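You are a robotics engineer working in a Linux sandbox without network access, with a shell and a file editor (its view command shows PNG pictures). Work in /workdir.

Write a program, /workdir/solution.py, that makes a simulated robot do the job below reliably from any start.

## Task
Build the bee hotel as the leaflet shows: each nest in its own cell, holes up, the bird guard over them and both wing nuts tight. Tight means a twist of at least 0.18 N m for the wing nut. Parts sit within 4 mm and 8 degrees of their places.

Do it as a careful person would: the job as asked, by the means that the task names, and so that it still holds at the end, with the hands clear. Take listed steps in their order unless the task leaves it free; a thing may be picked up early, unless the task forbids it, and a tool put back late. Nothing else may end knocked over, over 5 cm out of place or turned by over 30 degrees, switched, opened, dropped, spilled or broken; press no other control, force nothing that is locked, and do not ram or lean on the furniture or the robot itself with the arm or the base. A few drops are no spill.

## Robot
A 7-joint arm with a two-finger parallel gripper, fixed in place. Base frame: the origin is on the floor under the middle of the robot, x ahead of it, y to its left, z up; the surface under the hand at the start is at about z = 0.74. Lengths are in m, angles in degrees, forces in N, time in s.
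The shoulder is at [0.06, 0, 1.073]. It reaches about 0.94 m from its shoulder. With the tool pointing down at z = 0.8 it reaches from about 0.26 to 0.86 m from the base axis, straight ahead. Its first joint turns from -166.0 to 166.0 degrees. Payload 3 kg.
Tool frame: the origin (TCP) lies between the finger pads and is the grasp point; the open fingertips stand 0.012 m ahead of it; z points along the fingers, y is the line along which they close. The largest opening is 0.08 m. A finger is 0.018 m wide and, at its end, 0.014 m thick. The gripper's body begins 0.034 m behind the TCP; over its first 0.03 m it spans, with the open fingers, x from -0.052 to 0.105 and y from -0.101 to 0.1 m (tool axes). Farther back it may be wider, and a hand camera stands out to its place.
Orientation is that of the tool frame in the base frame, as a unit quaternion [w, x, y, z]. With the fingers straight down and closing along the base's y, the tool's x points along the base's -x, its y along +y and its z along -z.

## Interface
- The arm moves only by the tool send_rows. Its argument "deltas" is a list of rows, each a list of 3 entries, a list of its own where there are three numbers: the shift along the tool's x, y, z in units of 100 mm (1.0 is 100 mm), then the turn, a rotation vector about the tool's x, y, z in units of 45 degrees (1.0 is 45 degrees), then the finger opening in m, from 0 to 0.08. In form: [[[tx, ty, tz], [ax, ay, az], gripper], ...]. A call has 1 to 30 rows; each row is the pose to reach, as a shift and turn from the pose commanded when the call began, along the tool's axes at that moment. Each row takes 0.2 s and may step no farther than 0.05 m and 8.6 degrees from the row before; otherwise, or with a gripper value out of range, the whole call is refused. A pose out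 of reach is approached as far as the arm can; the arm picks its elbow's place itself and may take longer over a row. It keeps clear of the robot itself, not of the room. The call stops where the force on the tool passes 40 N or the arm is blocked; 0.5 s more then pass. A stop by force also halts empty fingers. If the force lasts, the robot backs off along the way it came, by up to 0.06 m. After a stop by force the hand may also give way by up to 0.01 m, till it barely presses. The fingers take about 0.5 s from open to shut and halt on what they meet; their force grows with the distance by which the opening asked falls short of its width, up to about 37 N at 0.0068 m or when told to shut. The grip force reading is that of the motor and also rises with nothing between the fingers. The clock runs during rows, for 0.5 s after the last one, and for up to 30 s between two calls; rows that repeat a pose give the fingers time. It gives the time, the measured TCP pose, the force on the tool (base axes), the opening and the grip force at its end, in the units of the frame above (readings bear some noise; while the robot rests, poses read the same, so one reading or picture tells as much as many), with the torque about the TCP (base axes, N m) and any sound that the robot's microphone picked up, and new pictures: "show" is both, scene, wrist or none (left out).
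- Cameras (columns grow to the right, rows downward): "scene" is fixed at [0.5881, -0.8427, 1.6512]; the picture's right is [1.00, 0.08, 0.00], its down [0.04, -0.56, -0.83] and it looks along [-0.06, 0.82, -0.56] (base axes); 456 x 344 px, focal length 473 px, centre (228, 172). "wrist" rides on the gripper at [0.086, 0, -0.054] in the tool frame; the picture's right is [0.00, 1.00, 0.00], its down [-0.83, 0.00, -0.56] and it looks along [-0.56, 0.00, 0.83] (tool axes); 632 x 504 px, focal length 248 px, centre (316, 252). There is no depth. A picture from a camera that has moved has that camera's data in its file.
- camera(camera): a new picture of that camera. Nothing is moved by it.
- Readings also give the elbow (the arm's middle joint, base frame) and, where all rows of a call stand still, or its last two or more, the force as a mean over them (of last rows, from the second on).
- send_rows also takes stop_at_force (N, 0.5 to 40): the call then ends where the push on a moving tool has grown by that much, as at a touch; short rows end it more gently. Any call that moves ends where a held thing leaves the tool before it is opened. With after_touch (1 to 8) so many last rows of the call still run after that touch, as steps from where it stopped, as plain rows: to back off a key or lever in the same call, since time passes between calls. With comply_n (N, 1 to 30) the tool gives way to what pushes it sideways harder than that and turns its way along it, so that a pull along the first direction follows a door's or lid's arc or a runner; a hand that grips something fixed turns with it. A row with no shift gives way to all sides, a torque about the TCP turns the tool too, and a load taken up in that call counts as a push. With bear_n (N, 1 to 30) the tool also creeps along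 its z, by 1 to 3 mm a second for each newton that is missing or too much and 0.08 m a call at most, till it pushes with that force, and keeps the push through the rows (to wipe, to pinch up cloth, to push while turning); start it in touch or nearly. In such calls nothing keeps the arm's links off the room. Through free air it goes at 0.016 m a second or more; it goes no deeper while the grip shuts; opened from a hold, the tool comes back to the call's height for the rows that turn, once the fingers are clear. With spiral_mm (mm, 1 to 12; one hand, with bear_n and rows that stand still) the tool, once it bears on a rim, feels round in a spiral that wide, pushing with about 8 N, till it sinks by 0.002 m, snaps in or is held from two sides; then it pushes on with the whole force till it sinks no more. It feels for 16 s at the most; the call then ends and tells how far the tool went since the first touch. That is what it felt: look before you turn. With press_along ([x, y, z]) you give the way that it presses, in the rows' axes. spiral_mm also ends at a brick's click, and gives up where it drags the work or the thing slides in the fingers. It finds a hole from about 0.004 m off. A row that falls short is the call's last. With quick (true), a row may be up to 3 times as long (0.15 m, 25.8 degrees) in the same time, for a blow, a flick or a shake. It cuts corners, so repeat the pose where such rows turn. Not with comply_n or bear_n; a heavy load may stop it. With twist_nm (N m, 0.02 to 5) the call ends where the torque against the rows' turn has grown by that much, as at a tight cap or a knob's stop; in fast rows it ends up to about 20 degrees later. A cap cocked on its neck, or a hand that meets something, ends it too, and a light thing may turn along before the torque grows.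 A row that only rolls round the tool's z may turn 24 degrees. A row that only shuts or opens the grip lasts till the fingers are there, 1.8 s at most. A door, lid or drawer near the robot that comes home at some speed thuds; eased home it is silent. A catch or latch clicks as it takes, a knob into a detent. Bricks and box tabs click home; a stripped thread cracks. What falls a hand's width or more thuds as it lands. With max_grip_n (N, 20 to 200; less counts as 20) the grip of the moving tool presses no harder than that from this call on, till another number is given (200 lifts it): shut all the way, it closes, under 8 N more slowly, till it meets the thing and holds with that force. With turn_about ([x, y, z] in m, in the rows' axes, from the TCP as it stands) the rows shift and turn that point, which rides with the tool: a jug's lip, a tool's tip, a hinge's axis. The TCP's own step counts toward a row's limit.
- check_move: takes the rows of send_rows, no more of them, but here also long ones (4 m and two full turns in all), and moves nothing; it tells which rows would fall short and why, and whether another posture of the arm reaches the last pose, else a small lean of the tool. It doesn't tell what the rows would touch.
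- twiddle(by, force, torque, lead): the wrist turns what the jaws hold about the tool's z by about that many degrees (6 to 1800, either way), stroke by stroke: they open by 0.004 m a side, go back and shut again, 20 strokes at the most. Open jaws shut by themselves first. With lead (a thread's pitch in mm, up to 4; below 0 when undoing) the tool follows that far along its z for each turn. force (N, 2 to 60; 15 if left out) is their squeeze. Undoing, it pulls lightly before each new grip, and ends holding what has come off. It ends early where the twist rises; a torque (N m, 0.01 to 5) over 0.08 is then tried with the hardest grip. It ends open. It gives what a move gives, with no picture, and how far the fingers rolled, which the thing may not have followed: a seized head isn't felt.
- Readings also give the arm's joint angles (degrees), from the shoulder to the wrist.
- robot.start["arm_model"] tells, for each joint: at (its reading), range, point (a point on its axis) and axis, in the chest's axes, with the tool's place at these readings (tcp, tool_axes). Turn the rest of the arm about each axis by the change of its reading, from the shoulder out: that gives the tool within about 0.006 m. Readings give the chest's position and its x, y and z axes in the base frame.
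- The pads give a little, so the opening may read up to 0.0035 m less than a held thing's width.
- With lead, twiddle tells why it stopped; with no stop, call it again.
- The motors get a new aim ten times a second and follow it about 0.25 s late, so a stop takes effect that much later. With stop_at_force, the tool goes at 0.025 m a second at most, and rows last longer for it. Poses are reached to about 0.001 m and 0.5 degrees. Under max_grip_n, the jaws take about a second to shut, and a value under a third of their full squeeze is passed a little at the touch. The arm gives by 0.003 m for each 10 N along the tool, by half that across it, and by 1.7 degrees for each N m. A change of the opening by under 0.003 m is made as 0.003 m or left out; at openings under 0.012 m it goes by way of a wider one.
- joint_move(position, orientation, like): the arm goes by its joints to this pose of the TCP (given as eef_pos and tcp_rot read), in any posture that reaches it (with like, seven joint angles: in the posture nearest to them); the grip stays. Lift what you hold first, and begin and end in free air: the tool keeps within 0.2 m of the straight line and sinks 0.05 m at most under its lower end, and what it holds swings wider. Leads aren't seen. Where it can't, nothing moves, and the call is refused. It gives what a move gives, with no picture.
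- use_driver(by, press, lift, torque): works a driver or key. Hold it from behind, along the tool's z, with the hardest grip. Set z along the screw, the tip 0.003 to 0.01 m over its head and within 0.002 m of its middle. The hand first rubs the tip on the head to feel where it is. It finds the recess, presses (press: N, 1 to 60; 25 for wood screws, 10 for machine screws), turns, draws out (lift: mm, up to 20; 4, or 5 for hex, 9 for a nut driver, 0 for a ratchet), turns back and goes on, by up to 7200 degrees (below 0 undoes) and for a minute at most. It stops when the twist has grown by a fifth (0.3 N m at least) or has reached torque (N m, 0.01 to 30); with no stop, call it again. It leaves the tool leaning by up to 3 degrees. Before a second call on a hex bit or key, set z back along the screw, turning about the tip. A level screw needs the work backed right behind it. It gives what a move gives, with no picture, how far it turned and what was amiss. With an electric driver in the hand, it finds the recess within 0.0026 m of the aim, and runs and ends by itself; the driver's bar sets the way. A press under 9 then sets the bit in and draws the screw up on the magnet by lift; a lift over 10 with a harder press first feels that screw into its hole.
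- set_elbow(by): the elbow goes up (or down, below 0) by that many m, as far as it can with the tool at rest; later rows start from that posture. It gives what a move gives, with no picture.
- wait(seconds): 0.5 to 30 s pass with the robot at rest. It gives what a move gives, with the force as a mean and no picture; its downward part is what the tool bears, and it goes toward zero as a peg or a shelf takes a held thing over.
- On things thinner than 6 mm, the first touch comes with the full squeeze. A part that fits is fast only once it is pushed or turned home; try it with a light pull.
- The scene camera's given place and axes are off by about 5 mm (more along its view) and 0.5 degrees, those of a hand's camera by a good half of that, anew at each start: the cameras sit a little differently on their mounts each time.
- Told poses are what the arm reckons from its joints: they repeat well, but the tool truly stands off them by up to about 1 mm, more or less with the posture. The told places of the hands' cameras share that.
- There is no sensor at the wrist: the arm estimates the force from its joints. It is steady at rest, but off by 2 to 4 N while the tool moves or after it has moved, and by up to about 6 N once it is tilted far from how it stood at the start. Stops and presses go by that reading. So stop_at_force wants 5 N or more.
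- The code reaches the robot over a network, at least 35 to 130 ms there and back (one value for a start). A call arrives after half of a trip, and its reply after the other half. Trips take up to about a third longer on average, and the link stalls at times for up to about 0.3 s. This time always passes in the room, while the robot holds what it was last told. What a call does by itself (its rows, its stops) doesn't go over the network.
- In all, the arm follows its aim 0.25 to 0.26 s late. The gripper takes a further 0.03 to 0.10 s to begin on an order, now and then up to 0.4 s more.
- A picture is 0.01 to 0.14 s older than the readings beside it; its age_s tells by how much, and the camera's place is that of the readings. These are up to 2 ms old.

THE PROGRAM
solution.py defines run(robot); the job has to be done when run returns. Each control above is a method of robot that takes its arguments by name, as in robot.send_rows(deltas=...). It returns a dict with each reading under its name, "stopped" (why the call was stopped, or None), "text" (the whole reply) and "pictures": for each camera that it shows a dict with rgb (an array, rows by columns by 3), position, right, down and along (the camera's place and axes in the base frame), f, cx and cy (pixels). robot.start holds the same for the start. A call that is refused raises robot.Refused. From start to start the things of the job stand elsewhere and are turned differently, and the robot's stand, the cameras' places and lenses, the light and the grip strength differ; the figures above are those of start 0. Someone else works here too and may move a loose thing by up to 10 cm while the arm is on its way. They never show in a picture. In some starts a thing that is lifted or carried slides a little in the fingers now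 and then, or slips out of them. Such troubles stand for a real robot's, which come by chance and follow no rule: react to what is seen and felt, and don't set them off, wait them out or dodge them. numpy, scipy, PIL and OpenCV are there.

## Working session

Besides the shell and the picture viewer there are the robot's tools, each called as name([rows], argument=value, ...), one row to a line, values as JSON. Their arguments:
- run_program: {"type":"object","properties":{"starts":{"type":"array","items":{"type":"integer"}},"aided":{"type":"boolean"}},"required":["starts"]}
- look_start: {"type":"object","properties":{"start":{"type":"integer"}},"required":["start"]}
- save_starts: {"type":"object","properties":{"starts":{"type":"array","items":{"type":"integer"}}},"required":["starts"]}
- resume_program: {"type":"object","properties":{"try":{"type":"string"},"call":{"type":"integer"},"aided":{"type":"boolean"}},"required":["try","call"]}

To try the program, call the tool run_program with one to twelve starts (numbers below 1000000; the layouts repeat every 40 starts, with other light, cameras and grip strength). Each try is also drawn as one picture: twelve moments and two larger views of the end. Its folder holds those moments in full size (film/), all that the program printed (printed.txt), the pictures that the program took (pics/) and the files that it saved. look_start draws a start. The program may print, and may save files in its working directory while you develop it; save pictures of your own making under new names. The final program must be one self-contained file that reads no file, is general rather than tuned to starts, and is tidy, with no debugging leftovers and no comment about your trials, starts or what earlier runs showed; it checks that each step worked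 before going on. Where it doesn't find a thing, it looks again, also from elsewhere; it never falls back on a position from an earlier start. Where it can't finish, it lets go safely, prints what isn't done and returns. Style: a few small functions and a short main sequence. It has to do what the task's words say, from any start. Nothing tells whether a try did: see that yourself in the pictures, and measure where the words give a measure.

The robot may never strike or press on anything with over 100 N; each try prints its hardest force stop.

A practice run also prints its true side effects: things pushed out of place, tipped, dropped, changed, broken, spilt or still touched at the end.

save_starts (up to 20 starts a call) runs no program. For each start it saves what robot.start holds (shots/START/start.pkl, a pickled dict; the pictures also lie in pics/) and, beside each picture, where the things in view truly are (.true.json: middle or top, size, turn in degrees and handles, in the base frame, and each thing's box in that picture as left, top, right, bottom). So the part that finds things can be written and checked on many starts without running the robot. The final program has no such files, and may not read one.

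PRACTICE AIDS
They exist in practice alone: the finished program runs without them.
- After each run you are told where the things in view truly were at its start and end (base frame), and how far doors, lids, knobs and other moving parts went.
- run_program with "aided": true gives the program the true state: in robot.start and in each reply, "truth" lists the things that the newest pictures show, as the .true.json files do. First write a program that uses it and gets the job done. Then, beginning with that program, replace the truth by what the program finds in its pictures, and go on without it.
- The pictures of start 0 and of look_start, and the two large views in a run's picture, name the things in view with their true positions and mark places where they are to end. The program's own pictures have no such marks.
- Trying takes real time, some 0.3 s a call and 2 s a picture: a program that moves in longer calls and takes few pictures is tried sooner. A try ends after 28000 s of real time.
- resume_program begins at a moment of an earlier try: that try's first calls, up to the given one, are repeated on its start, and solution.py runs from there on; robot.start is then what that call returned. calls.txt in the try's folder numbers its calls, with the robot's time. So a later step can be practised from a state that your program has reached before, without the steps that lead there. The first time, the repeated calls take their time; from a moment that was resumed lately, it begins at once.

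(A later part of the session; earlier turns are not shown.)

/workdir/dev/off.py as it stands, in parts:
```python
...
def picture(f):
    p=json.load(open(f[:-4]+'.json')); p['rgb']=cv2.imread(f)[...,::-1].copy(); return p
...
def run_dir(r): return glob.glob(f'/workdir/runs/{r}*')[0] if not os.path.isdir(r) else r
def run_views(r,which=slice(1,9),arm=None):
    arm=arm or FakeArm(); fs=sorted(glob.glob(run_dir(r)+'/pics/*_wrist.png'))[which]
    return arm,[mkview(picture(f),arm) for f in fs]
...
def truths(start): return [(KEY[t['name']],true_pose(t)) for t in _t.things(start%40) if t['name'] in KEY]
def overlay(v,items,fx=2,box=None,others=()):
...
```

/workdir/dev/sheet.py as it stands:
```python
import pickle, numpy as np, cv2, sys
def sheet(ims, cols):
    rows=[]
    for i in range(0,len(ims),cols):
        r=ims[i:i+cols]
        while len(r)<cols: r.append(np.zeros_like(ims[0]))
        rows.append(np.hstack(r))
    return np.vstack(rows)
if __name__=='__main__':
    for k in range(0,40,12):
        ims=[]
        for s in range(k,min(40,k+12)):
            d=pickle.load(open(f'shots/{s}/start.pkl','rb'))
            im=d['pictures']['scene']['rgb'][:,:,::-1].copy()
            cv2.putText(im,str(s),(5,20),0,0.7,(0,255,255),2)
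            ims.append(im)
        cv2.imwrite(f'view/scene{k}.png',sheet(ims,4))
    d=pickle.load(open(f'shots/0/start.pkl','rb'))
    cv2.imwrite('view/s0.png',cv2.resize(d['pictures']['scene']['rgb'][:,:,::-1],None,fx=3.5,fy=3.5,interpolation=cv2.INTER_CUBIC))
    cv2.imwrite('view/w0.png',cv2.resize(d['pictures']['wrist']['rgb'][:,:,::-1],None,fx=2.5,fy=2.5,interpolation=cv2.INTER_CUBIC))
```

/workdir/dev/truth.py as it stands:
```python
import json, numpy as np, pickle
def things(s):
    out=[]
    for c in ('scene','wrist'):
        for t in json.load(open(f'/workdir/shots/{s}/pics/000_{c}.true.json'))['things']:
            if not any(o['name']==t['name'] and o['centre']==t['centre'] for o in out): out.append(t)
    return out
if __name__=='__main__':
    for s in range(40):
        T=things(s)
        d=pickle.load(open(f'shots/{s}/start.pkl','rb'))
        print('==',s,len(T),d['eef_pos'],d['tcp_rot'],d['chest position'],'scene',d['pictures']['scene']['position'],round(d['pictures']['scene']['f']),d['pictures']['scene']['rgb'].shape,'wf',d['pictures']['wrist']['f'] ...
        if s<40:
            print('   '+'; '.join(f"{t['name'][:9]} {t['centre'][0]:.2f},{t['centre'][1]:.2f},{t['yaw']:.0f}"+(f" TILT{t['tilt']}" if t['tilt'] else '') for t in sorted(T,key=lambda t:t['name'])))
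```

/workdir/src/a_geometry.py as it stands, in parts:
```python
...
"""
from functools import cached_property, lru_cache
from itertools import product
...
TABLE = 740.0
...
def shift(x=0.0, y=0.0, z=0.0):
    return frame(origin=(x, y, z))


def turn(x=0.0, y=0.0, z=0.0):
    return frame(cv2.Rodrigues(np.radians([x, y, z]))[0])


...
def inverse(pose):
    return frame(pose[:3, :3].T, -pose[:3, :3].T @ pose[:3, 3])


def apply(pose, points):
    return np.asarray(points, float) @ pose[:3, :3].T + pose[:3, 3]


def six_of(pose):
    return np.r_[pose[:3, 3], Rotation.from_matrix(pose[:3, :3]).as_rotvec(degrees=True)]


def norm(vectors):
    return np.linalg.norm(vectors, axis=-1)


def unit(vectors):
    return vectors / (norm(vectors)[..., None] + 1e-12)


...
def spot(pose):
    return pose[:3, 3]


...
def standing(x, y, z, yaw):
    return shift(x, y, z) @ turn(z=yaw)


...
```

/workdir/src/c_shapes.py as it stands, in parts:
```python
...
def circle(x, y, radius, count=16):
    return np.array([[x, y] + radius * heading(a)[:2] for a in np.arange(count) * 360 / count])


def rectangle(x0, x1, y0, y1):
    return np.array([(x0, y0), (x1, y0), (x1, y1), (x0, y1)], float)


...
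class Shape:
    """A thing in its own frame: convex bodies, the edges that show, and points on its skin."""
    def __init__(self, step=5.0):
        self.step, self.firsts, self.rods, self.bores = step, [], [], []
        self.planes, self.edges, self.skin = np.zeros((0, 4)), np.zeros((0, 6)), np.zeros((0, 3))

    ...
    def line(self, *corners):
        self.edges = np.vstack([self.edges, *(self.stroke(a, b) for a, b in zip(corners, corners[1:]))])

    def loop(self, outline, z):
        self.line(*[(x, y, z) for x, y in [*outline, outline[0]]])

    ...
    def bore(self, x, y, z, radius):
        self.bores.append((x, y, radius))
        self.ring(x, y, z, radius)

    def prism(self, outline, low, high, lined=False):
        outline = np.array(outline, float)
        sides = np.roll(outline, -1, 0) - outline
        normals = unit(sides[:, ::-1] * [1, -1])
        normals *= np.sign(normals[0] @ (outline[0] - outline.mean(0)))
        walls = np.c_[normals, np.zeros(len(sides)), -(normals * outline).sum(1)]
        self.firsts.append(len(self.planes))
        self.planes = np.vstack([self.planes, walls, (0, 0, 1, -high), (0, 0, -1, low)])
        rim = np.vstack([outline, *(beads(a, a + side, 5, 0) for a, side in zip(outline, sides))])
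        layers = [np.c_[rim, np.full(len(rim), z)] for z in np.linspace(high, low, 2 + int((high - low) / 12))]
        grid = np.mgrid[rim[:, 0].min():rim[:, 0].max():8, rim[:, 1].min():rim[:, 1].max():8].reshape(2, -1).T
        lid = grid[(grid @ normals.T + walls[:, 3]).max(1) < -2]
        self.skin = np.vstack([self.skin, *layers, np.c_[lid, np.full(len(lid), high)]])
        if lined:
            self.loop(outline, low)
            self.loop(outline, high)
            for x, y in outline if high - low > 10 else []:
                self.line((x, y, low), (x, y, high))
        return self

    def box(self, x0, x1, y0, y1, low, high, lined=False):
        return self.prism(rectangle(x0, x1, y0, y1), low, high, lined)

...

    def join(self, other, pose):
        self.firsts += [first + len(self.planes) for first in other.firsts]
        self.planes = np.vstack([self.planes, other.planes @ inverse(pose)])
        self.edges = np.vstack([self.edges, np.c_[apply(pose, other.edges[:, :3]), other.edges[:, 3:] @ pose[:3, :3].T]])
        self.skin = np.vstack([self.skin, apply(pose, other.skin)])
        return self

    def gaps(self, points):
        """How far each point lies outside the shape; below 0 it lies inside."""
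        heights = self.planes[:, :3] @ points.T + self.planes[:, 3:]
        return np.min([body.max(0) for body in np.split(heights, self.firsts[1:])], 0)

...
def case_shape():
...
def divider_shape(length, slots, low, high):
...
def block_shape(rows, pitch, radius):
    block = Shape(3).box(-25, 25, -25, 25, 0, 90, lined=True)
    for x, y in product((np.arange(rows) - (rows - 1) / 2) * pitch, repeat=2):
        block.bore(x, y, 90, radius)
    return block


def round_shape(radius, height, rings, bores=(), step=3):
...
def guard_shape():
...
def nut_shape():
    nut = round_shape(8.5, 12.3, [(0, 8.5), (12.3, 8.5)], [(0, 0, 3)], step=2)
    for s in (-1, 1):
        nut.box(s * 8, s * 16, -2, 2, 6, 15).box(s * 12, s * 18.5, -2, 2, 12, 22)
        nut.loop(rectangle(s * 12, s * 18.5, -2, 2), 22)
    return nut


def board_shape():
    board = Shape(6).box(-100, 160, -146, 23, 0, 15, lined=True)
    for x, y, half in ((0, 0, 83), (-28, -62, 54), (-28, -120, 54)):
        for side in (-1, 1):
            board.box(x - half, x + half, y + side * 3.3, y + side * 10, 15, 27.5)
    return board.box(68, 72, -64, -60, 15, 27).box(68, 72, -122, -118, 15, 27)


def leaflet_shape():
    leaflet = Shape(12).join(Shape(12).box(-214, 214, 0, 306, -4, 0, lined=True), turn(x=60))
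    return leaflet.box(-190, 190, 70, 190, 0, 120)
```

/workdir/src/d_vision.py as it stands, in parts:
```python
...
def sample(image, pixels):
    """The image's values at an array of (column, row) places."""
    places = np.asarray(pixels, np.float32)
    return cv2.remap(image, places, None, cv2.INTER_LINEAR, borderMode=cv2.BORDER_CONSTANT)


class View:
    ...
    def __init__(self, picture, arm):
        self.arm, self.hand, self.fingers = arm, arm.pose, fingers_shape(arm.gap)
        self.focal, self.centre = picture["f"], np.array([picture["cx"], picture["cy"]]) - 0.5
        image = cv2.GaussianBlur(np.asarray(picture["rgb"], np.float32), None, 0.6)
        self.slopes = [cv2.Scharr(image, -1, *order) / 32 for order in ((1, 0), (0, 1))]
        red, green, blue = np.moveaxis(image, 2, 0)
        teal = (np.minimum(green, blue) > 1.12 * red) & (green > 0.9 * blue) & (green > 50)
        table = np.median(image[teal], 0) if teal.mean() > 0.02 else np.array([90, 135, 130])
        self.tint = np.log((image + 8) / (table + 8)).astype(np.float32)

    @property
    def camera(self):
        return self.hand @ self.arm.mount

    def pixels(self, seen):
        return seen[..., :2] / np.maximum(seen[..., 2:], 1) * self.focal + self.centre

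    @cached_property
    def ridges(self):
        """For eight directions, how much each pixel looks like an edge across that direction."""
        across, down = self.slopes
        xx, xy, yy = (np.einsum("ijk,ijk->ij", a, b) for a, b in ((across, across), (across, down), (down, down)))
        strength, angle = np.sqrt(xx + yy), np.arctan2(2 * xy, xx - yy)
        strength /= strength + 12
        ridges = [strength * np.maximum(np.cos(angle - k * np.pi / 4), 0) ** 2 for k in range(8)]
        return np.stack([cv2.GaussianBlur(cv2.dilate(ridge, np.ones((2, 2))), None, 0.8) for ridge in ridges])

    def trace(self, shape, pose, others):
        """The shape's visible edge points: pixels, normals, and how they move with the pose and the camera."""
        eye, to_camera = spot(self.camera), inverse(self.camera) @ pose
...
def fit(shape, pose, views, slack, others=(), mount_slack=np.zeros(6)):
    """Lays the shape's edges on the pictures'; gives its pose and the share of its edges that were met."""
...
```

```bash
cd /workdir; cat > src/e_parts.py <<'EOF'
# ---------------------------------------------------------------- the parts

@dataclass
class Rest:
    """A way to lie: the pose on its support, the height and tint of the face seen from above,
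    the turn after which that face looks the same, and the heights of likely supports."""
    attitude: np.ndarray
    face: float
    tint: tuple
    period: float
    levels: tuple = (0,)


@dataclass(eq=False)
class Kind:
    name: str
    shape: Shape
    rests: list


@dataclass(eq=False)
class Thing:
    kind: Kind
    pose: np.ndarray

    @property
    def shape(self):
        return self.kind.shape


def upright(face, tint, period, levels=(0,)):
    return Rest(np.eye(4), face, tint, period, levels)


def lying(length, radius, face, tint, levels=(0,)):
    return Rest(shift(0, length / 2, radius) @ turn(x=90), face, tint, 180, levels)


def block(name, rows, pitch, radius, tint):
    return Kind(name, block_shape(rows, pitch, radius), [upright(90, tint, 90), lying(90, 25, 50, tint)])


def divider(name, shape, tint):
    return Kind(name, shape, [upright(70, tint, 180, (15,)), lying(70, 3, 6, tint, (0, 15))])


STEEL = (0.43, 0.29, 0.02)
CASE = Kind("case", case_shape(), [upright(94, (-0.23, 0.97, -0.17), 360)])
LEAFLET = Kind("leaflet", leaflet_shape(), [upright(10, (0.5, 0.3, 0.0), 360)])
BOARD = Kind("divider board", board_shape(), [upright(15, (-0.5, 0.58, -0.25), 360)])
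LONG = divider("long divider", divider_shape(176, (-29, 29), 35, 70), (0.46, 0.34, -0.16))
SHORT = divider("short divider", divider_shape(118.5, (0,), 0, 35), (0.38, 0.43, -0.27))
SPACER = Kind("spacer", round_shape(6.5, 38, [(0, 6.5), (38, 6.5)], [(0, 0, 3.6)], step=2),
              [upright(38, STEEL, 1, (0, 4, 15)), lying(38, 6.5, 8, STEEL, (0, 4, 15))])
GREY = block("grey nest block", 2, 32, 3.8, (0.29, 0.31, -0.03))
PALE = block("pale nest block", 3, 16.5, 3.5, (0.34, 0.44, -0.29))
BROWN = block("brown nest block", 4, 12, 2.3, (-0.13, 0.56, -0.27))
RED = block("red nest block", 5, 9, 2.3, (-0.14, 0.94, -0.31))
LOG = Kind("nest log", round_shape(25, 90, [(0, 25), (90, 23.3)], [(x, y, 2.6) for x, y in [(0, 0), *circle(0, 0, 13.5, 6)]]),
           [upright(90, (0.46, 0.36, -0.16), 60)])
REED = Kind("reed bundle", round_shape(25, 75, [(0, 25), (75, 25), (90, 23.6)]).rod(0, 0, 23.6, 75, 90),
            [upright(90, (-0.05, 0.44, -0.42), 1)])
GUARD = Kind("bird guard", guard_shape(), [upright(5.4, (-0.19, 0.59, -0.27), 180)])
NUT = Kind("wing nut", nut_shape(), [upright(12.3, (0.25, 0.38, -0.5), 180, (21,))])


EOF
cat > src/f_search.py <<'EOF'
# ---------------------------------------------------------------- finding

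def ground_map(views, tint, height, centre, cells, grain):
    """How like the tint each place on a level plane looks, from the views most straight above it."""
    plane = np.array([[grain, 0, centre[0] - grain * cells], [0, grain, centre[1] - grain * cells], [0, 0, height], [0, 0, 1]])
    total = np.zeros((2 * cells + 1, 2 * cells + 1, 2), np.float32)
    for view in views:
        lens = np.array([[view.focal, 0, view.centre[0]], [0, view.focal, view.centre[1]], [0, 0, 1]])
        unlike = (((view.tint - np.float32(tint)) / np.float32([0.28, 0.14, 0.13])) ** 2).sum(2)
        layers = np.dstack([np.exp(-unlike / 2) * view.steepness, view.steepness])
        total += cv2.warpPerspective(layers, lens @ inverse(view.camera)[:3] @ plane, total.shape[:2], flags=cv2.WARP_INVERSE_MAP | cv2.INTER_LINEAR)
    return total[..., 0] / (total[..., 1] + 1e-3)


def stencil(shape, rest, grain):
    """Weights that compare a thing's face with its holes and its surroundings."""
    cells = int((norm(apply(rest.attitude, shape.skin)[:, :2]).max() + 6) / grain)
    plane = np.mgrid[-cells:cells + 1, -cells:cells + 1][::-1].reshape(2, -1).T * grain
    points = apply(inverse(rest.attitude), np.c_[plane, np.full(len(plane), rest.face - 1.5)])
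    gaps, holes = shape.gaps(points), np.zeros(len(points), bool)
    for x, y, radius in shape.bores if rest.attitude[2, 2] > 0.5 else ():
        holes |= norm(points[:, :2] - (x, y)) < radius - 0.4
    parts = [(gaps < 0) & ~holes, (gaps > 0.5) & (gaps < 4.5), holes]
    face, *rims = [part / part.sum() for part in parts if part.any()]
    return np.float32(face - np.mean(rims, 0)).reshape(2 * cells + 1, -1)


def sightings(kind, rest, views, centre, radius):
    """Likely poses of a thing lying in the given way, with the contrast of its face at each."""
    size = norm(apply(rest.attitude, kind.shape.skin)[:, :2]).max()
    grain = 1.5 if size < 92 else size / 45
    weights, cells = stencil(kind.shape, rest, grain), int((radius + size) / grain)
    yaws, middle = np.arange(0, rest.period, max(4, 250 / size)), (len(weights) // 2,) * 2
    for level in rest.levels:
        ground = ground_map(views, rest.tint, TABLE + level + rest.face, centre, cells, grain)
        best, best_yaw = np.zeros_like(ground), np.zeros_like(ground)
        for yaw in yaws:
            turned = cv2.warpAffine(weights, cv2.getRotationMatrix2D(middle, -yaw, 1), weights.shape)
            contrast = cv2.filter2D(ground, -1, turned)
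            best_yaw[contrast > best] = yaw
            best = np.maximum(best, contrast)
        for _ in range(5):
            _, contrast, _, (column, row) = cv2.minMaxLoc(best)
            cv2.circle(best, (column, row), int(max(8, size / 3) / grain), 0, -1)
            x, y = centre[:2] + grain * (np.array([column, row]) - cells)
            if contrast > 0.12:
                yield standing(x, y, TABLE + level, best_yaw[row, column]) @ rest.attitude, contrast


EOF
python - <<'EOF'
s=open('/workdir/src/a_geometry.py').read()
s=s.replace("from functools","from dataclasses import dataclass\nfrom functools")
open('/workdir/src/a_geometry.py','w').write(s)
s=open('/workdir/src/d_vision.py').read()
s=s.replace('''        self.tint = np.log((image + 8) / (table + 8)).astype(np.float32)
''','''        shades = np.float32(np.log((image + 8) / (table + 8)))
        self.tint = shades @ np.float32([[1 / 3, 1, 0], [1 / 3, -1, -1], [1 / 3, 0, 1]])
        rows, columns = np.indices(red.shape)
        rays = unit(np.dstack([columns - self.centre[0], rows - self.centre[1], np.full(red.shape, self.focal)]))
        self.steepness = np.float32(np.maximum(-rays @ self.camera[2, :3], 0) ** 8 * (rows < 318))
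''')
open('/workdir/src/d_vision.py','w').write(s)
EOF
cat >> dev/off.py <<'EOF'
K=dict(case=CASE,long=LONG,short=SHORT,spacer=SPACER,pale=PALE,red=RED,grey=GREY,brown=BROWN,log=LOG,reed=REED,guard=GUARD,nut=NUT,board=BOARD,leaflet=LEAFLET)
EOF
cat > /tmp/t.py <<'EOF'
import sys; sys.path.insert(0,'/workdir/dev')
from off import *
for r in (52,41,56,44):
    arm,V=run_views(f'008_start{r}',slice(1,13)); T=truths(r); P=dict(T)['case']; T.append(('board',dict(T)['long']@shift(z=-15)))
    fit(CASE.shape,P,V,[10,10,0,0,0,4],mount_slack=np.array([3,3,4,.5,.5,.5])); V=V[:8]; mid=(spot(V[3].camera)+spot(V[4].camera))/2
    print('==',r)
    for n,k in K.items():
        t=time.time(); out=[]
        for rest in k.rests[:2 if n=='spacer' else 1]:
            for Q,c in sightings(k,rest,V,mid,650):
                vs=sorted(V,key=lambda v:norm((spot(v.camera)-spot(Q))[:2]))[:3]; lying_=Q[2,2]<.5
                sl=[4,1,4,0,8,0] if lying_ else [15,10,0,0,0,4] if n=='leaflet' else [6,6,0,0,0,4]
                Q,sh=fit(k.shape,Q,vs,sl); mid_=lambda P:apply(P,[0,0,19 if n=='spacer' else 0])
                d=min([norm(mid_(Q)-mid_(P)) for m,P in T if m==n] or [99]); out.append((c*(sh or 0),c,sh or 0,d))
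        print(f'{n:8s}{time.time()-t:.1f}s',' | '.join(f'{"*" if d<6 else ""}{c:.2f},{sh:.2f}'+(f',{d:.0f}' if d<30 else '') for m,c,sh,d in sorted(out)[::-1][:8]))
EOF
python /tmp/t.py
```

```text
== 52
case    1.8s *0.57,0.94,1 | 0.25,0.31 | 0.32,0.24 | 0.25,0.23 | 0.30,0.18
long    1.5s *0.68,0.71,1 | 0.47,0.51,24 | 0.48,0.49,22 | 0.44,0.52 | 0.43,0.45
short   1.5s *0.70,0.81,2 | *0.69,0.80,1 | 0.59,0.54,14 | 0.58,0.52,19 | 0.61,0.47,13
spacer  2.5s *0.61,0.83,1 | 0.54,0.57 | 0.52,0.56 | 0.54,0.53 | 0.57,0.50 | 0.54,0.52 | 0.56,0.50 | *0.42,0.65,4
pale    0.6s *0.68,0.82,1 | 0.39,0.43,16 | 0.38,0.43,17 | 0.40,0.41,16 | 0.41,0.40,17
red     0.6s *0.60,0.84,1 | 0.44,0.58,10 | 0.40,0.62,8 | 0.33,0.48,19 | 0.32,0.48,17
grey    0.6s *0.73,0.83,1 | 0.40,0.36,11 | 0.38,0.35,10 | 0.34,0.34,7 | 0.39,0.29,15
brown   0.6s *0.66,0.84,2 | 0.43,0.49,13 | 0.42,0.48,10 | 0.42,0.47,14 | 0.42,0.42,12
log     0.5s *0.63,0.82,1 | *0.29,0.82,2 | *0.26,0.83,1 | *0.27,0.77,1 | *0.27,0.67,1
reed    0.3s *0.39,0.76,0 | *0.37,0.69,2 | *0.22,0.76,0 | *0.22,0.69,2 | 0.25,0.39
guard   0.9s *0.32,0.94,2 | 0.31,0.25 | 0.28,0.22 | 0.29,0.17 | 0.30,0.11
nut     0.5s *0.46,0.60,2 | *0.22,0.77,2 | *0.17,0.71,2 | *0.17,0.71,2 | 0.16,0.49,11
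board   0.6s 0.41,0.72 | *0.39,0.72,1 | 0.29,0.49 | 0.31,0.35 | 0.31,0.34
leaflet 0.4s 0.41,0.32 | 0.39,0.23 | 0.39,0.16 | 0.39,0.00 | 0.38,0.00
== 41
case    1.8s *0.54,0.96,2 | 0.24,0.32 | 0.28,0.25 | 0.30,0.20 | 0.24,0.22
long    1.5s *0.75,0.67,1 | 0.53,0.57,25 | 0.54,0.52,26 | 0.54,0.47 | 0.52,0.48
short   1.5s *0.74,0.81,2 | *0.73,0.75,1 | 0.64,0.56,10 | 0.63,0.56,18 | 0.64,0.47,19
spacer  2.6s *0.62,0.92,2 | *0.63,0.83,1 | 0.55,0.67 | 0.52,0.67 | 0.54,0.64 | 0.54,0.64 | 0.57,0.61 | 0.54,0.64
pale    0.6s *0.65,0.94,2 | 0.38,0.48,19 | 0.39,0.45,14 | 0.39,0.43,17 | 0.38,0.40,16
red     0.6s *0.57,0.89,3 | *0.34,0.89,3 | 0.43,0.61,8 | 0.35,0.49,19 | 0.35,0.49,20
grey    0.6s *0.82,0.89,1 | 0.43,0.32,11 | 0.41,0.32,12 | 0.41,0.31,10 | 0.40,0.26,8
brown   0.6s *0.64,0.84,3 | *0.46,0.85,3 | *0.43,0.84,3 | 0.42,0.47,10 | *0.41,0.34,5
log     0.5s *0.65,0.88,1 | 0.29,0.37,13 | 0.29,0.33,13 | 0.29,0.30,13 | 0.28,0.29,14
reed    0.3s *0.33,0.76,2 | *0.28,0.71,1 | *0.21,0.73,1 | *0.20,0.78,2 | 0.22,0.32
guard   1.0s 0.27,0.27 | 0.28,0.25 | 0.28,0.24 | 0.27,0.24 | 0.29,0.16
nut     0.5s *0.40,0.64,1 | *0.26,0.90,2 | *0.17,0.85,2 | *0.20,0.74,1 | *0.16,0.61,2
board   0.6s 0.43,0.74 | *0.45,0.64,2 | 0.33,0.47 | 0.34,0.46 | 0.31,0.31
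leaflet 0.4s 0.37,0.24 | 0.36,0.21 | 0.39,0.15 | 0.40,0.00 | 0.39,0.00
== 56
case    1.7s *0.56,0.95,1 | 0.31,0.26 | 0.23,0.31 | 0.25,0.22 | 0.24,0.21
long    1.5s *0.77,0.86,1 | 0.52,0.66,25 | 0.52,0.59,25 | 0.50,0.60 | 0.49,0.55
short   1.5s *0.80,0.75,1 | *0.80,0.73,1 | 0.65,0.55,15 | 0.68,0.48,16 | 0.66,0.47,13
spacer  2.6s *0.61,0.92,0 | 0.60,0.65 | 0.59,0.64 | 0.60,0.63 | 0.61,0.60 | 0.56,0.63 | 0.62,0.54 | 0.56,0.59
pale    0.6s *0.66,0.80,2 | 0.40,0.43,18 | 0.40,0.41,18 | 0.39,0.41,15 | 0.37,0.37,16
red     0.6s *0.58,0.89,1 | *0.33,0.89,1 | 0.37,0.60,8 | 0.35,0.60,9 | 0.34,0.50,18
grey    0.6s *0.79,0.87,1 | 0.38,0.28,9 | 0.41,0.24,8 | 0.39,0.23,11 | 0.41,0.22,10
brown   0.6s *0.60,0.81,2 | 0.41,0.50,11 | 0.44,0.45,13 | 0.43,0.44,13 | 0.39,0.44,11
log     0.5s *0.72,0.89,1 | *0.32,0.89,1 | *0.32,0.73,1 | 0.32,0.36,12 | 0.32,0.33,13
reed    0.3s *0.41,0.71,1 | *0.38,0.70,2 | *0.23,0.71,1 | *0.22,0.69,2 | *0.21,0.70,1
guard   1.0s *0.29,0.69,4 | 0.28,0.24 | 0.29,0.19 | 0.30,0.15 | 0.27,0.16
nut     0.5s *0.25,0.88,1 | *0.13,0.90,1 | *0.17,0.65,1 | *0.12,0.87,1 | 0.12,0.28
board   0.6s *0.48,0.75,1 | 0.47,0.70 | 0.31,0.43 | 0.31,0.43 | 0.31,0.38
leaflet 0.4s 0.41,0.42 | 0.42,0.26 | 0.38,0.17 | 0.41,0.15 | 0.38,0.00
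== 44
case    1.7s *0.54,0.94,2 | 0.37,0.24 | 0.25,0.31 | 0.25,0.21 | 0.25,0.20
long    1.5s *0.62,0.77,2 | 0.47,0.58 | 0.47,0.51,25 | 0.45,0.52 | 0.47,0.47
short   1.5s *0.70,0.81,2 | *0.68,0.71,2 | 0.60,0.58,16 | 0.58,0.55,10 | 0.57,0.45,16
spacer  2.5s *0.56,0.84,2 | 0.51,0.75 | *0.51,0.68,2 | 0.62,0.51 | 0.60,0.52 | *0.43,0.71,4 | 0.62,0.48 | 0.62,0.46
pale    0.6s *0.50,0.85,2 | 0.31,0.42,15 | 0.32,0.38,16 | 0.30,0.41,18 | 0.28,0.37,17
red     0.6s *0.35,0.85,2 | 0.24,0.49,17 | 0.21,0.50,11 | 0.19,0.52,13 | 0.20,0.48,17
grey    0.6s *0.76,0.78,3 | 0.40,0.35,10 | 0.40,0.33,9 | 0.40,0.31,7 | 0.40,0.27,8
brown   0.6s *0.68,0.89,2 | 0.45,0.55,13 | 0.46,0.48,12 | 0.43,0.51,10 | 0.45,0.44,14
log     0.4s *0.56,0.83,2 | *0.25,0.83,2 | *0.24,0.83,2 | *0.25,0.41,2 | *0.23,0.42,2
reed    0.3s *0.37,0.74,3 | *0.35,0.73,3 | 0.28,0.41 | 0.26,0.30 | 0.25,0.26
guard   0.9s 0.31,0.23 | 0.34,0.14 | 0.30,0.15 | 0.31,0.14 | 0.34,0.10
nut     0.5s *0.47,0.59,2 | *0.26,0.83,2 | *0.24,0.74,2 | *0.18,0.79,2 | *0.18,0.57,3
board   0.6s *0.43,0.82,2 | 0.43,0.72 | 0.36,0.17 | 0.33,0.17 | 0.35,0.14
leaflet 0.4s 0.38,0.25 | 0.40,0.23 | 0.42,0.20 | 0.36,0.22 | 0.36,0.21
```

```bash
cd /workdir; cat > /tmp/t.py <<'EOF'
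import sys; sys.path.insert(0,'/workdir/dev')
from off import *
ims=[]
for r in (41,44):
    arm,V=run_views(f'008_start{r}',slice(1,13)); T=truths(r); P=dict(T)['case']
    fit(CASE.shape,P,V,[10,10,0,0,0,4],mount_slack=np.array([3,3,4,.5,.5,.5])); V=V[:8]; mid=(spot(V[3].camera)+spot(V[4].camera))/2
    for k in (GUARD,LEAFLET,REED):
        g=ground_map(V,k.rests[0].tint,TABLE+k.rests[0].face,mid,300,2.2); ims.append(np.uint8(g*255)[::-1])
cv2.imwrite('view/a.png',sheet(ims,3))
EOF
python /tmp/t.py
```

```text
(no output)
```

View /workdir/view/a.png

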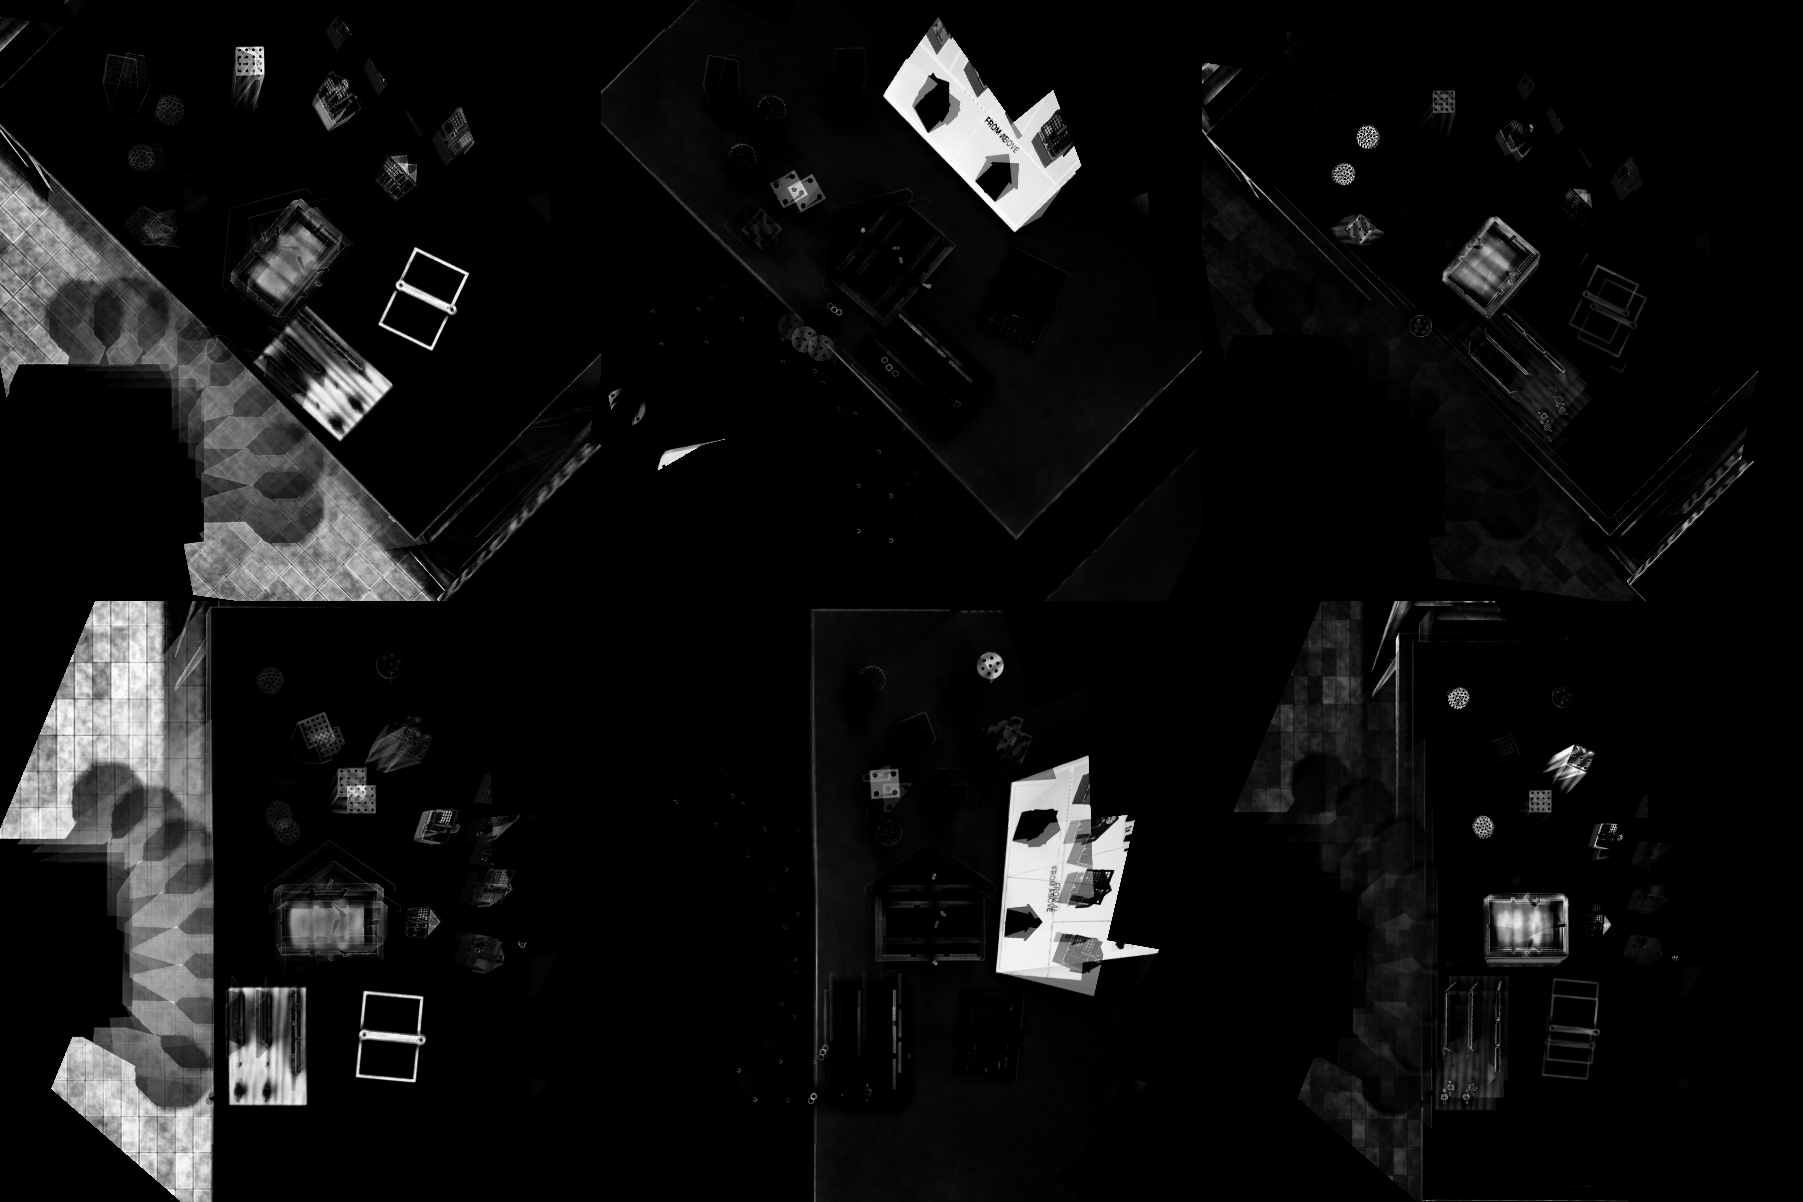

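```bash
cd /workdir; python - <<'EOF'
def sub(f,*pairs):
    s=open('/workdir/src/'+f).read()
    for a,b in zip(pairs[::2],pairs[1::2]):
        assert s.count(a)==1,(f,a,s.count(a)); s=s.replace(a,b)
    open('/workdir/src/'+f,'w').write(s)
sub('c_shapes.py',
"self.step, self.firsts, self.rods, self.bores = step, [], [], []","self.step, self.firsts, self.corners, self.rods, self.bores = step, [], [], [], []",
"self.bores.append((x, y, radius))","self.bores.append((x, y, z, radius))",
"        self.firsts.append(len(self.planes))\n","        self.firsts.append(len(self.planes))\n        self.corners.append(np.array([(x, y, z) for x, y in outline for z in (low, high)]))\n",
'''    def join(self, other, pose):
        self.firsts += [first + len(self.planes) for first in other.firsts]
        self.planes = np.vstack([self.planes, other.planes @ inverse(pose)])
        self.edges = np.vstack([self.edges, np.c_[apply(pose, other.edges[:, :3]), other.edges[:, 3:] @ pose[:3, :3].T]])
        self.skin = np.vstack([self.skin, apply(pose, other.skin)])
        return self
''','''    def turned(self, pose):
        self.planes, self.skin = self.planes @ inverse(pose), apply(pose, self.skin)
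        self.edges = np.hstack([apply(pose, self.edges[:, :3]), apply(pose, self.edges[:, 3:])])
        self.corners = [apply(pose, corners) for corners in self.corners]
        return self
''',
'''    leaflet = Shape(12).join(Shape(12).box(-214, 214, 0, 306, -4, 0, lined=True), turn(x=60))
    return leaflet.box(-190, 190, 70, 190, 0, 120)
''','''    leaflet = Shape(12).box(-214, 214, 0, 306, -4, 0)
    leaflet.loop(rectangle(-214, 214, 0, 306), 0)
    return leaflet.turned(turn(x=60)).box(-214, 214, 9, 190, 0, 10).box(-190, 190, 80, 190, 10, 120)
''',
'''            board.box(x - half, x + half, y + side * 3.3, y + side * 10, 15, 27.5)
''','''            board.box(x - half, x + half, y + side * 3.3, y + side * 10, 15, 27.5)
            board.line((x - half, y + side * 10, 27.5), (x + half, y + side * 10, 27.5))
''')
sub('e_parts.py',"upright(5.4,","upright(5.7,")
EOF
cat > dev/sub.py <<'EOF'
def sub(f,*pairs):
    import glob
    f=glob.glob('/workdir/src/'+f+'*')[0] if '/' not in f else f
    s=open(f).read()
    for a,b in zip(pairs[::2],pairs[1::2]):
        assert s.count(a)==1,(f,a,s.count(a)); s=s.replace(a,b)
    open(f,'w').write(s)
EOF
cat > src/f_search.py <<'EOF'
# ---------------------------------------------------------------- finding

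def likeness(view, rest, known):
    """Per pixel: how like the face's tint it is, and its weight, which is nil on taller known things."""
    weight = view.steepness.copy()
    for thing in known:
        for corners in thing.shape.corners if thing.top > TABLE + rest.levels[0] + rest.face + 3 else ():
            pixels = view.pixels(apply(inverse(view.camera) @ thing.pose, corners))
            hull = cv2.convexHull(np.int32(pixels.clip(-9999, 9999)))
            cv2.fillConvexPoly(weight, hull, 0)
            cv2.polylines(weight, [hull], True, 0, 5)
    unlike = (((view.tint - np.float32(rest.tint)) / np.float32([0.28, 0.14, 0.13])) ** 2).sum(2)
    return np.dstack([np.exp(-unlike / 2) * weight, weight])


def ground_map(views, layers, height, centre, cells, grain):
    """The weighted mean of the views' layers on a level plane."""
    x, y = centre[:2] - grain * cells
    plane = np.array([[grain, 0, x], [0, grain, y], [0, 0, height], [0, 0, 1]])
    total = 0
    for view, layer in zip(views, layers):
        lens = np.array([[view.focal, 0, view.centre[0]], [0, view.focal, view.centre[1]], [0, 0, 1]])
        total += cv2.warpPerspective(layer, lens @ inverse(view.camera)[:3] @ plane, (2 * cells + 1,) * 2,
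                                     flags=cv2.WARP_INVERSE_MAP | cv2.INTER_LINEAR)
    return total[..., 0] / (total[..., 1] + 1e-3)


def stencil(shape, rest, cells, grain):
    """Weights that compare a thing's face with its holes and its surroundings."""
    plane = np.mgrid[-cells:cells + 1, -cells:cells + 1][::-1].reshape(2, -1).T * grain
    points = apply(inverse(rest.attitude), np.c_[plane, np.full(len(plane), rest.face - 1.5)])
    gaps, holes = shape.gaps(points), np.zeros(len(points), bool)
    for x, y, z, radius in shape.bores:
        holes |= (norm(points[:, :2] - (x, y)) < radius - 0.4) & (z == rest.face)
    parts = [(gaps < 0) & ~holes, (gaps > 0.5) & (gaps < 3 * grain), holes]
    face, *rims = [part / part.sum() for part in parts if part.any()]
    return np.float32(face - np.mean(rims, 0)).reshape(2 * cells + 1, -1)


def sightings(shape, rest, views, known, centre, radius):
    """Likely poses of a shape that lies in the given way, with the contrast of its face at each."""
    size = norm(apply(rest.attitude, shape.skin)[:, :2]).max()
    grain = max(1.5, size / 55)
    half, cells = int(size / grain) + 4, int((radius + size) / grain)
    weights, layers = stencil(shape, rest, half, grain), [likeness(view, rest, known) for view in views]
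    for level in rest.levels:
        ground = ground_map(views, layers, TABLE + level + rest.face, centre, cells, grain)
        best, best_yaw = np.zeros_like(ground), np.zeros_like(ground)
        for yaw in np.arange(0, rest.period, max(4, 250 / size)):
            turned = cv2.warpAffine(weights, cv2.getRotationMatrix2D((half, half), -yaw, 1), weights.shape)
            contrast = cv2.filter2D(ground, -1, turned)
            best_yaw[contrast > best] = yaw
            best = np.maximum(best, contrast)
        for _ in range(6):
            _, contrast, _, (column, row) = cv2.minMaxLoc(best)
            cv2.circle(best, (column, row), int(np.clip(size, 15, 30) / grain), 0, -1)
            x, y = centre[:2] + grain * (np.array([column, row]) - cells)
            if contrast > 0.12:
                pose = standing(x, y, TABLE + level, best_yaw[row, column]) @ rest.attitude
                yield from ((pose @ turn(z=yaw), contrast) for yaw in range(0, 360, max(180, rest.period)) if yaw == 0 or shape is BOARD.shape)


def level_slack(pose, across, height, yaw):
    """The slack, in a thing's own axes, that lets it slide and turn on its support."""
    vertical = abs(pose[2, :3]) > 0.7
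    return np.r_[np.where(vertical, height, across), vertical * yaw]


def overlaps(shape, pose, known):
    return any((thing.shape.gaps(apply(inverse(thing.pose) @ pose, shape.skin)) < -2).mean() > 0.05 or
               norm(thing.middle - apply(pose, shape.middle)) < 10 for thing in known)


def find(kind, views, known, centre, radius):
    """The most convincing thing of a kind, besides the known ones, that the views show near a place."""
    for rest in kind.rests:
        found = []
        for pose, contrast in sightings(kind.shape, rest, views, known, centre, radius):
            nearest = sorted(views, key=lambda view: -view.sight_of(apply(pose, kind.shape.middle)))[:3]
            slack = level_slack(pose, 12 if kind is LEAFLET else 6, len(rest.levels) - 1, 4)
            pose, share = fit(kind.shape, pose, nearest, slack, known)
            LOGF.append((kind.name, rest is kind.rests[0], pose, contrast, share, overlaps(kind.shape, pose, known)))
            if share and share > 0.55 and not overlaps(kind.shape, pose, known):
                found.append((contrast * share**2, pose))
        if found:
            return Thing(kind, max(found, key=lambda entry: entry[0])[1])
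    return None

LOGF = []

EOF
python - <<'EOF'
import sys; sys.path.insert(0,'/workdir/dev')
from sub import sub
sub('e_',"        return self.kind.shape\n","""        return self.kind.shape

    @property
    def skin(self):
        return apply(self.pose, self.shape.skin)

    @property
    def middle(self):
        return apply(self.pose, self.shape.middle)

    @property
    def top(self):
        return self.skin[:, 2].max()
""","[upright(15, (-0.5, 0.58, -0.25), 360)]","[upright(15, (-0.5, 0.58, -0.25), 180)]")
sub('c_',"    def gaps(self, points):","""    @cached_property
    def middle(self):
        return (self.skin.min(0) + self.skin.max(0)) / 2

    def gaps(self, points):""")
sub('d_',"    @cached_property\n    def ridges","""    def sight_of(self, point):
        \"\"\"How steeply from above the point is seen; 0 if it is out of the picture.\"\"\"
        return sample(self.steepness, [[self.pixels(apply(inverse(self.camera), point))]])[0, 0]

    @cached_property
    def ridges""")
EOF
cat > dev/tfind.py <<'EOF'
import sys; sys.path.insert(0,'/workdir/dev')
from off import *
ORDER='case leaflet board long short short guard log pale red grey brown reed reed nut nut spacer spacer'.split()
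for r in sys.argv[1:]:
    st=int(run_dir(r).split('start')[1]); arm,V=run_views(r,slice(1,13)); T=truths(st); P=dict(T)['case']; T.append(('board',dict(T)['long']@shift(z=-15)))
    fit(CASE.shape,P,V,[10,10,0,0,0,4],mount_slack=np.array([3,3,4,.5,.5,.5])); V=V[:8]; mid=(spot(V[3].camera)+spot(V[4].camera))/2
    known=[]; t=time.time(); out=[]
    for n in ORDER:
        k=K[n]; LOGF.clear(); th=find(k,V,known,mid,650)
        err=lambda Q:min([norm(apply(Q,k.shape.middle)-apply(P,k.shape.middle)) for m,P in T if m==n] or [-1])
        rows=sorted([(c*(s or 0)**2,c,s or 0,err(Q),o) for _,up,Q,c,s,o in LOGF])[::-1]; rows=[x for x in rows if not x[4]]
        false=[x for x in rows if x[3]>6 or (x[3]<0 and x is not rows[0])]
        out.append(f"{n} "+(f"{rows[0][1]:.2f},{rows[0][2]:.2f}"+(f' ERR{err(th.pose):.0f}' if err(th.pose)>4 else '') if th else 'MISSING')+(f" ({false[0][1]:.2f},{false[0][2]:.2f})" if false else ''))
        if th: known.append(th)
        if n=='leaflet' and th: Q,s=fit(k.shape,th.pose,V,[3,3,3,2,.1,1]); out[-1]+=f' {six_of(inverse(th.pose)@Q)} {s:.2f}'
    print(r,f'{time.time()-t:.0f}s',' | '.join(out))
    cv2.imwrite('view/a.png',sheet([overlay(v,[(t.shape,t.pose) for t in known],1) for v in V[1:7]],3))
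EOF
python dev/tfind.py 008_start52 008_start41 008_start44 008_start56
```

```text
008_start52 16s case 0.61,0.94 (0.32,0.34) | leaflet 0.36,0.78 (0.32,0.39) [-0.87 -0.97  2.17  0.21 -0.02 -0.01] 0.84 | board MISSING (0.35,0.45) | long 0.69,0.71 (0.45,0.49) | short 0.70,0.81 (0.55,0.72) | short 0.69,0.80 (0.55,0.72) | guard 0.57,0.92 (0.29,0.51) | log 0.63,0.82 (0.14,0.33) | pale 0.68,0.82 (0.15,0.32) | red 0.60,0.84 (0.16,0.35) | grey 0.76,0.82 (0.23,0.28) | brown 0.66,0.84 (0.12,0.39) | reed 0.39,0.76 (0.25,0.39) | reed 0.37,0.73 (0.25,0.39) | nut 0.46,0.60 | nut 0.13,0.67 | spacer 0.61,0.88 (0.26,0.63) | spacer 0.15,0.66 ERR46 (0.15,0.66)
008_start41 16s case 0.60,0.97 (0.30,0.35) | leaflet 0.50,1.00 (0.41,0.95) [-4.23  1.56 -2.03 -1.09 -0.   -0.08] 0.89 | board 0.50,0.55 (0.38,0.46) | long 0.75,0.68 (0.52,0.55) | short 0.73,0.82 (0.57,0.56) | short 0.74,0.81 (0.57,0.55) | guard 0.59,0.95 (0.30,0.49) | log 0.65,0.88 (0.16,0.32) | pale 0.65,0.94 (0.16,0.37) | red 0.57,0.89 (0.14,0.32) | grey 0.82,0.91 (0.21,0.30) | brown 0.64,0.83 (0.13,0.44) | reed 0.33,0.76 (0.22,0.32) | reed 0.28,0.73 (0.22,0.32) | nut 0.40,0.66 | nut MISSING | spacer 0.62,0.93 (0.24,0.59) | spacer 0.63,0.85 (0.24,0.59)
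008_start44 15s case 0.55,0.96 (0.29,0.32) | leaflet 0.42,1.00 (0.38,0.73) [-0.65 -0.9   1.33  1.29 -0.02  0.05] 0.91 | board MISSING (0.38,0.39) | long 0.61,0.75 (0.47,0.58) | short 0.70,0.81 (0.55,0.51) | short 0.68,0.71 (0.55,0.54) | guard 0.61,0.97 (0.32,0.51) | log 0.56,0.82 (0.16,0.38) | pale 0.50,0.85 (0.16,0.32) | red 0.35,0.83 | grey 0.76,0.78 (0.18,0.27) | brown 0.68,0.89 (0.16,0.44) | reed 0.37,0.74 (0.20,0.25) | reed 0.35,0.71 (0.20,0.25) | nut 0.26,0.85 | nut 0.47,0.59 | spacer 0.56,0.93 (0.41,0.59) | spacer 0.51,0.88 (0.41,0.55)
008_start56 18s case 0.57,0.95 (0.27,0.46) | leaflet 0.49,1.00 (0.42,0.50) [-0.56 -1.16  1.67  0.28 -0.01 -0.03] 0.88 | board MISSING (0.39,0.41) | long 0.76,0.86 (0.51,0.66) | short 0.80,0.75 (0.64,0.82) | short 0.64,0.82 ERR61 (0.64,0.82) | guard 0.65,0.94 (0.32,0.45) | log 0.72,0.89 (0.19,0.30) | pale 0.66,0.79 (0.20,0.28) | red 0.58,0.89 (0.14,0.27) | grey 0.79,0.89 (0.18,0.36) | brown 0.60,0.82 (0.13,0.48) | reed 0.41,0.71 (0.18,0.29) | reed 0.38,0.70 (0.18,0.29) | nut 0.25,0.88 | nut 0.17,0.65 | spacer 0.61,0.96 (0.22,0.61) | spacer 0.45,0.92 ERR443 (0.45,0.92)
```

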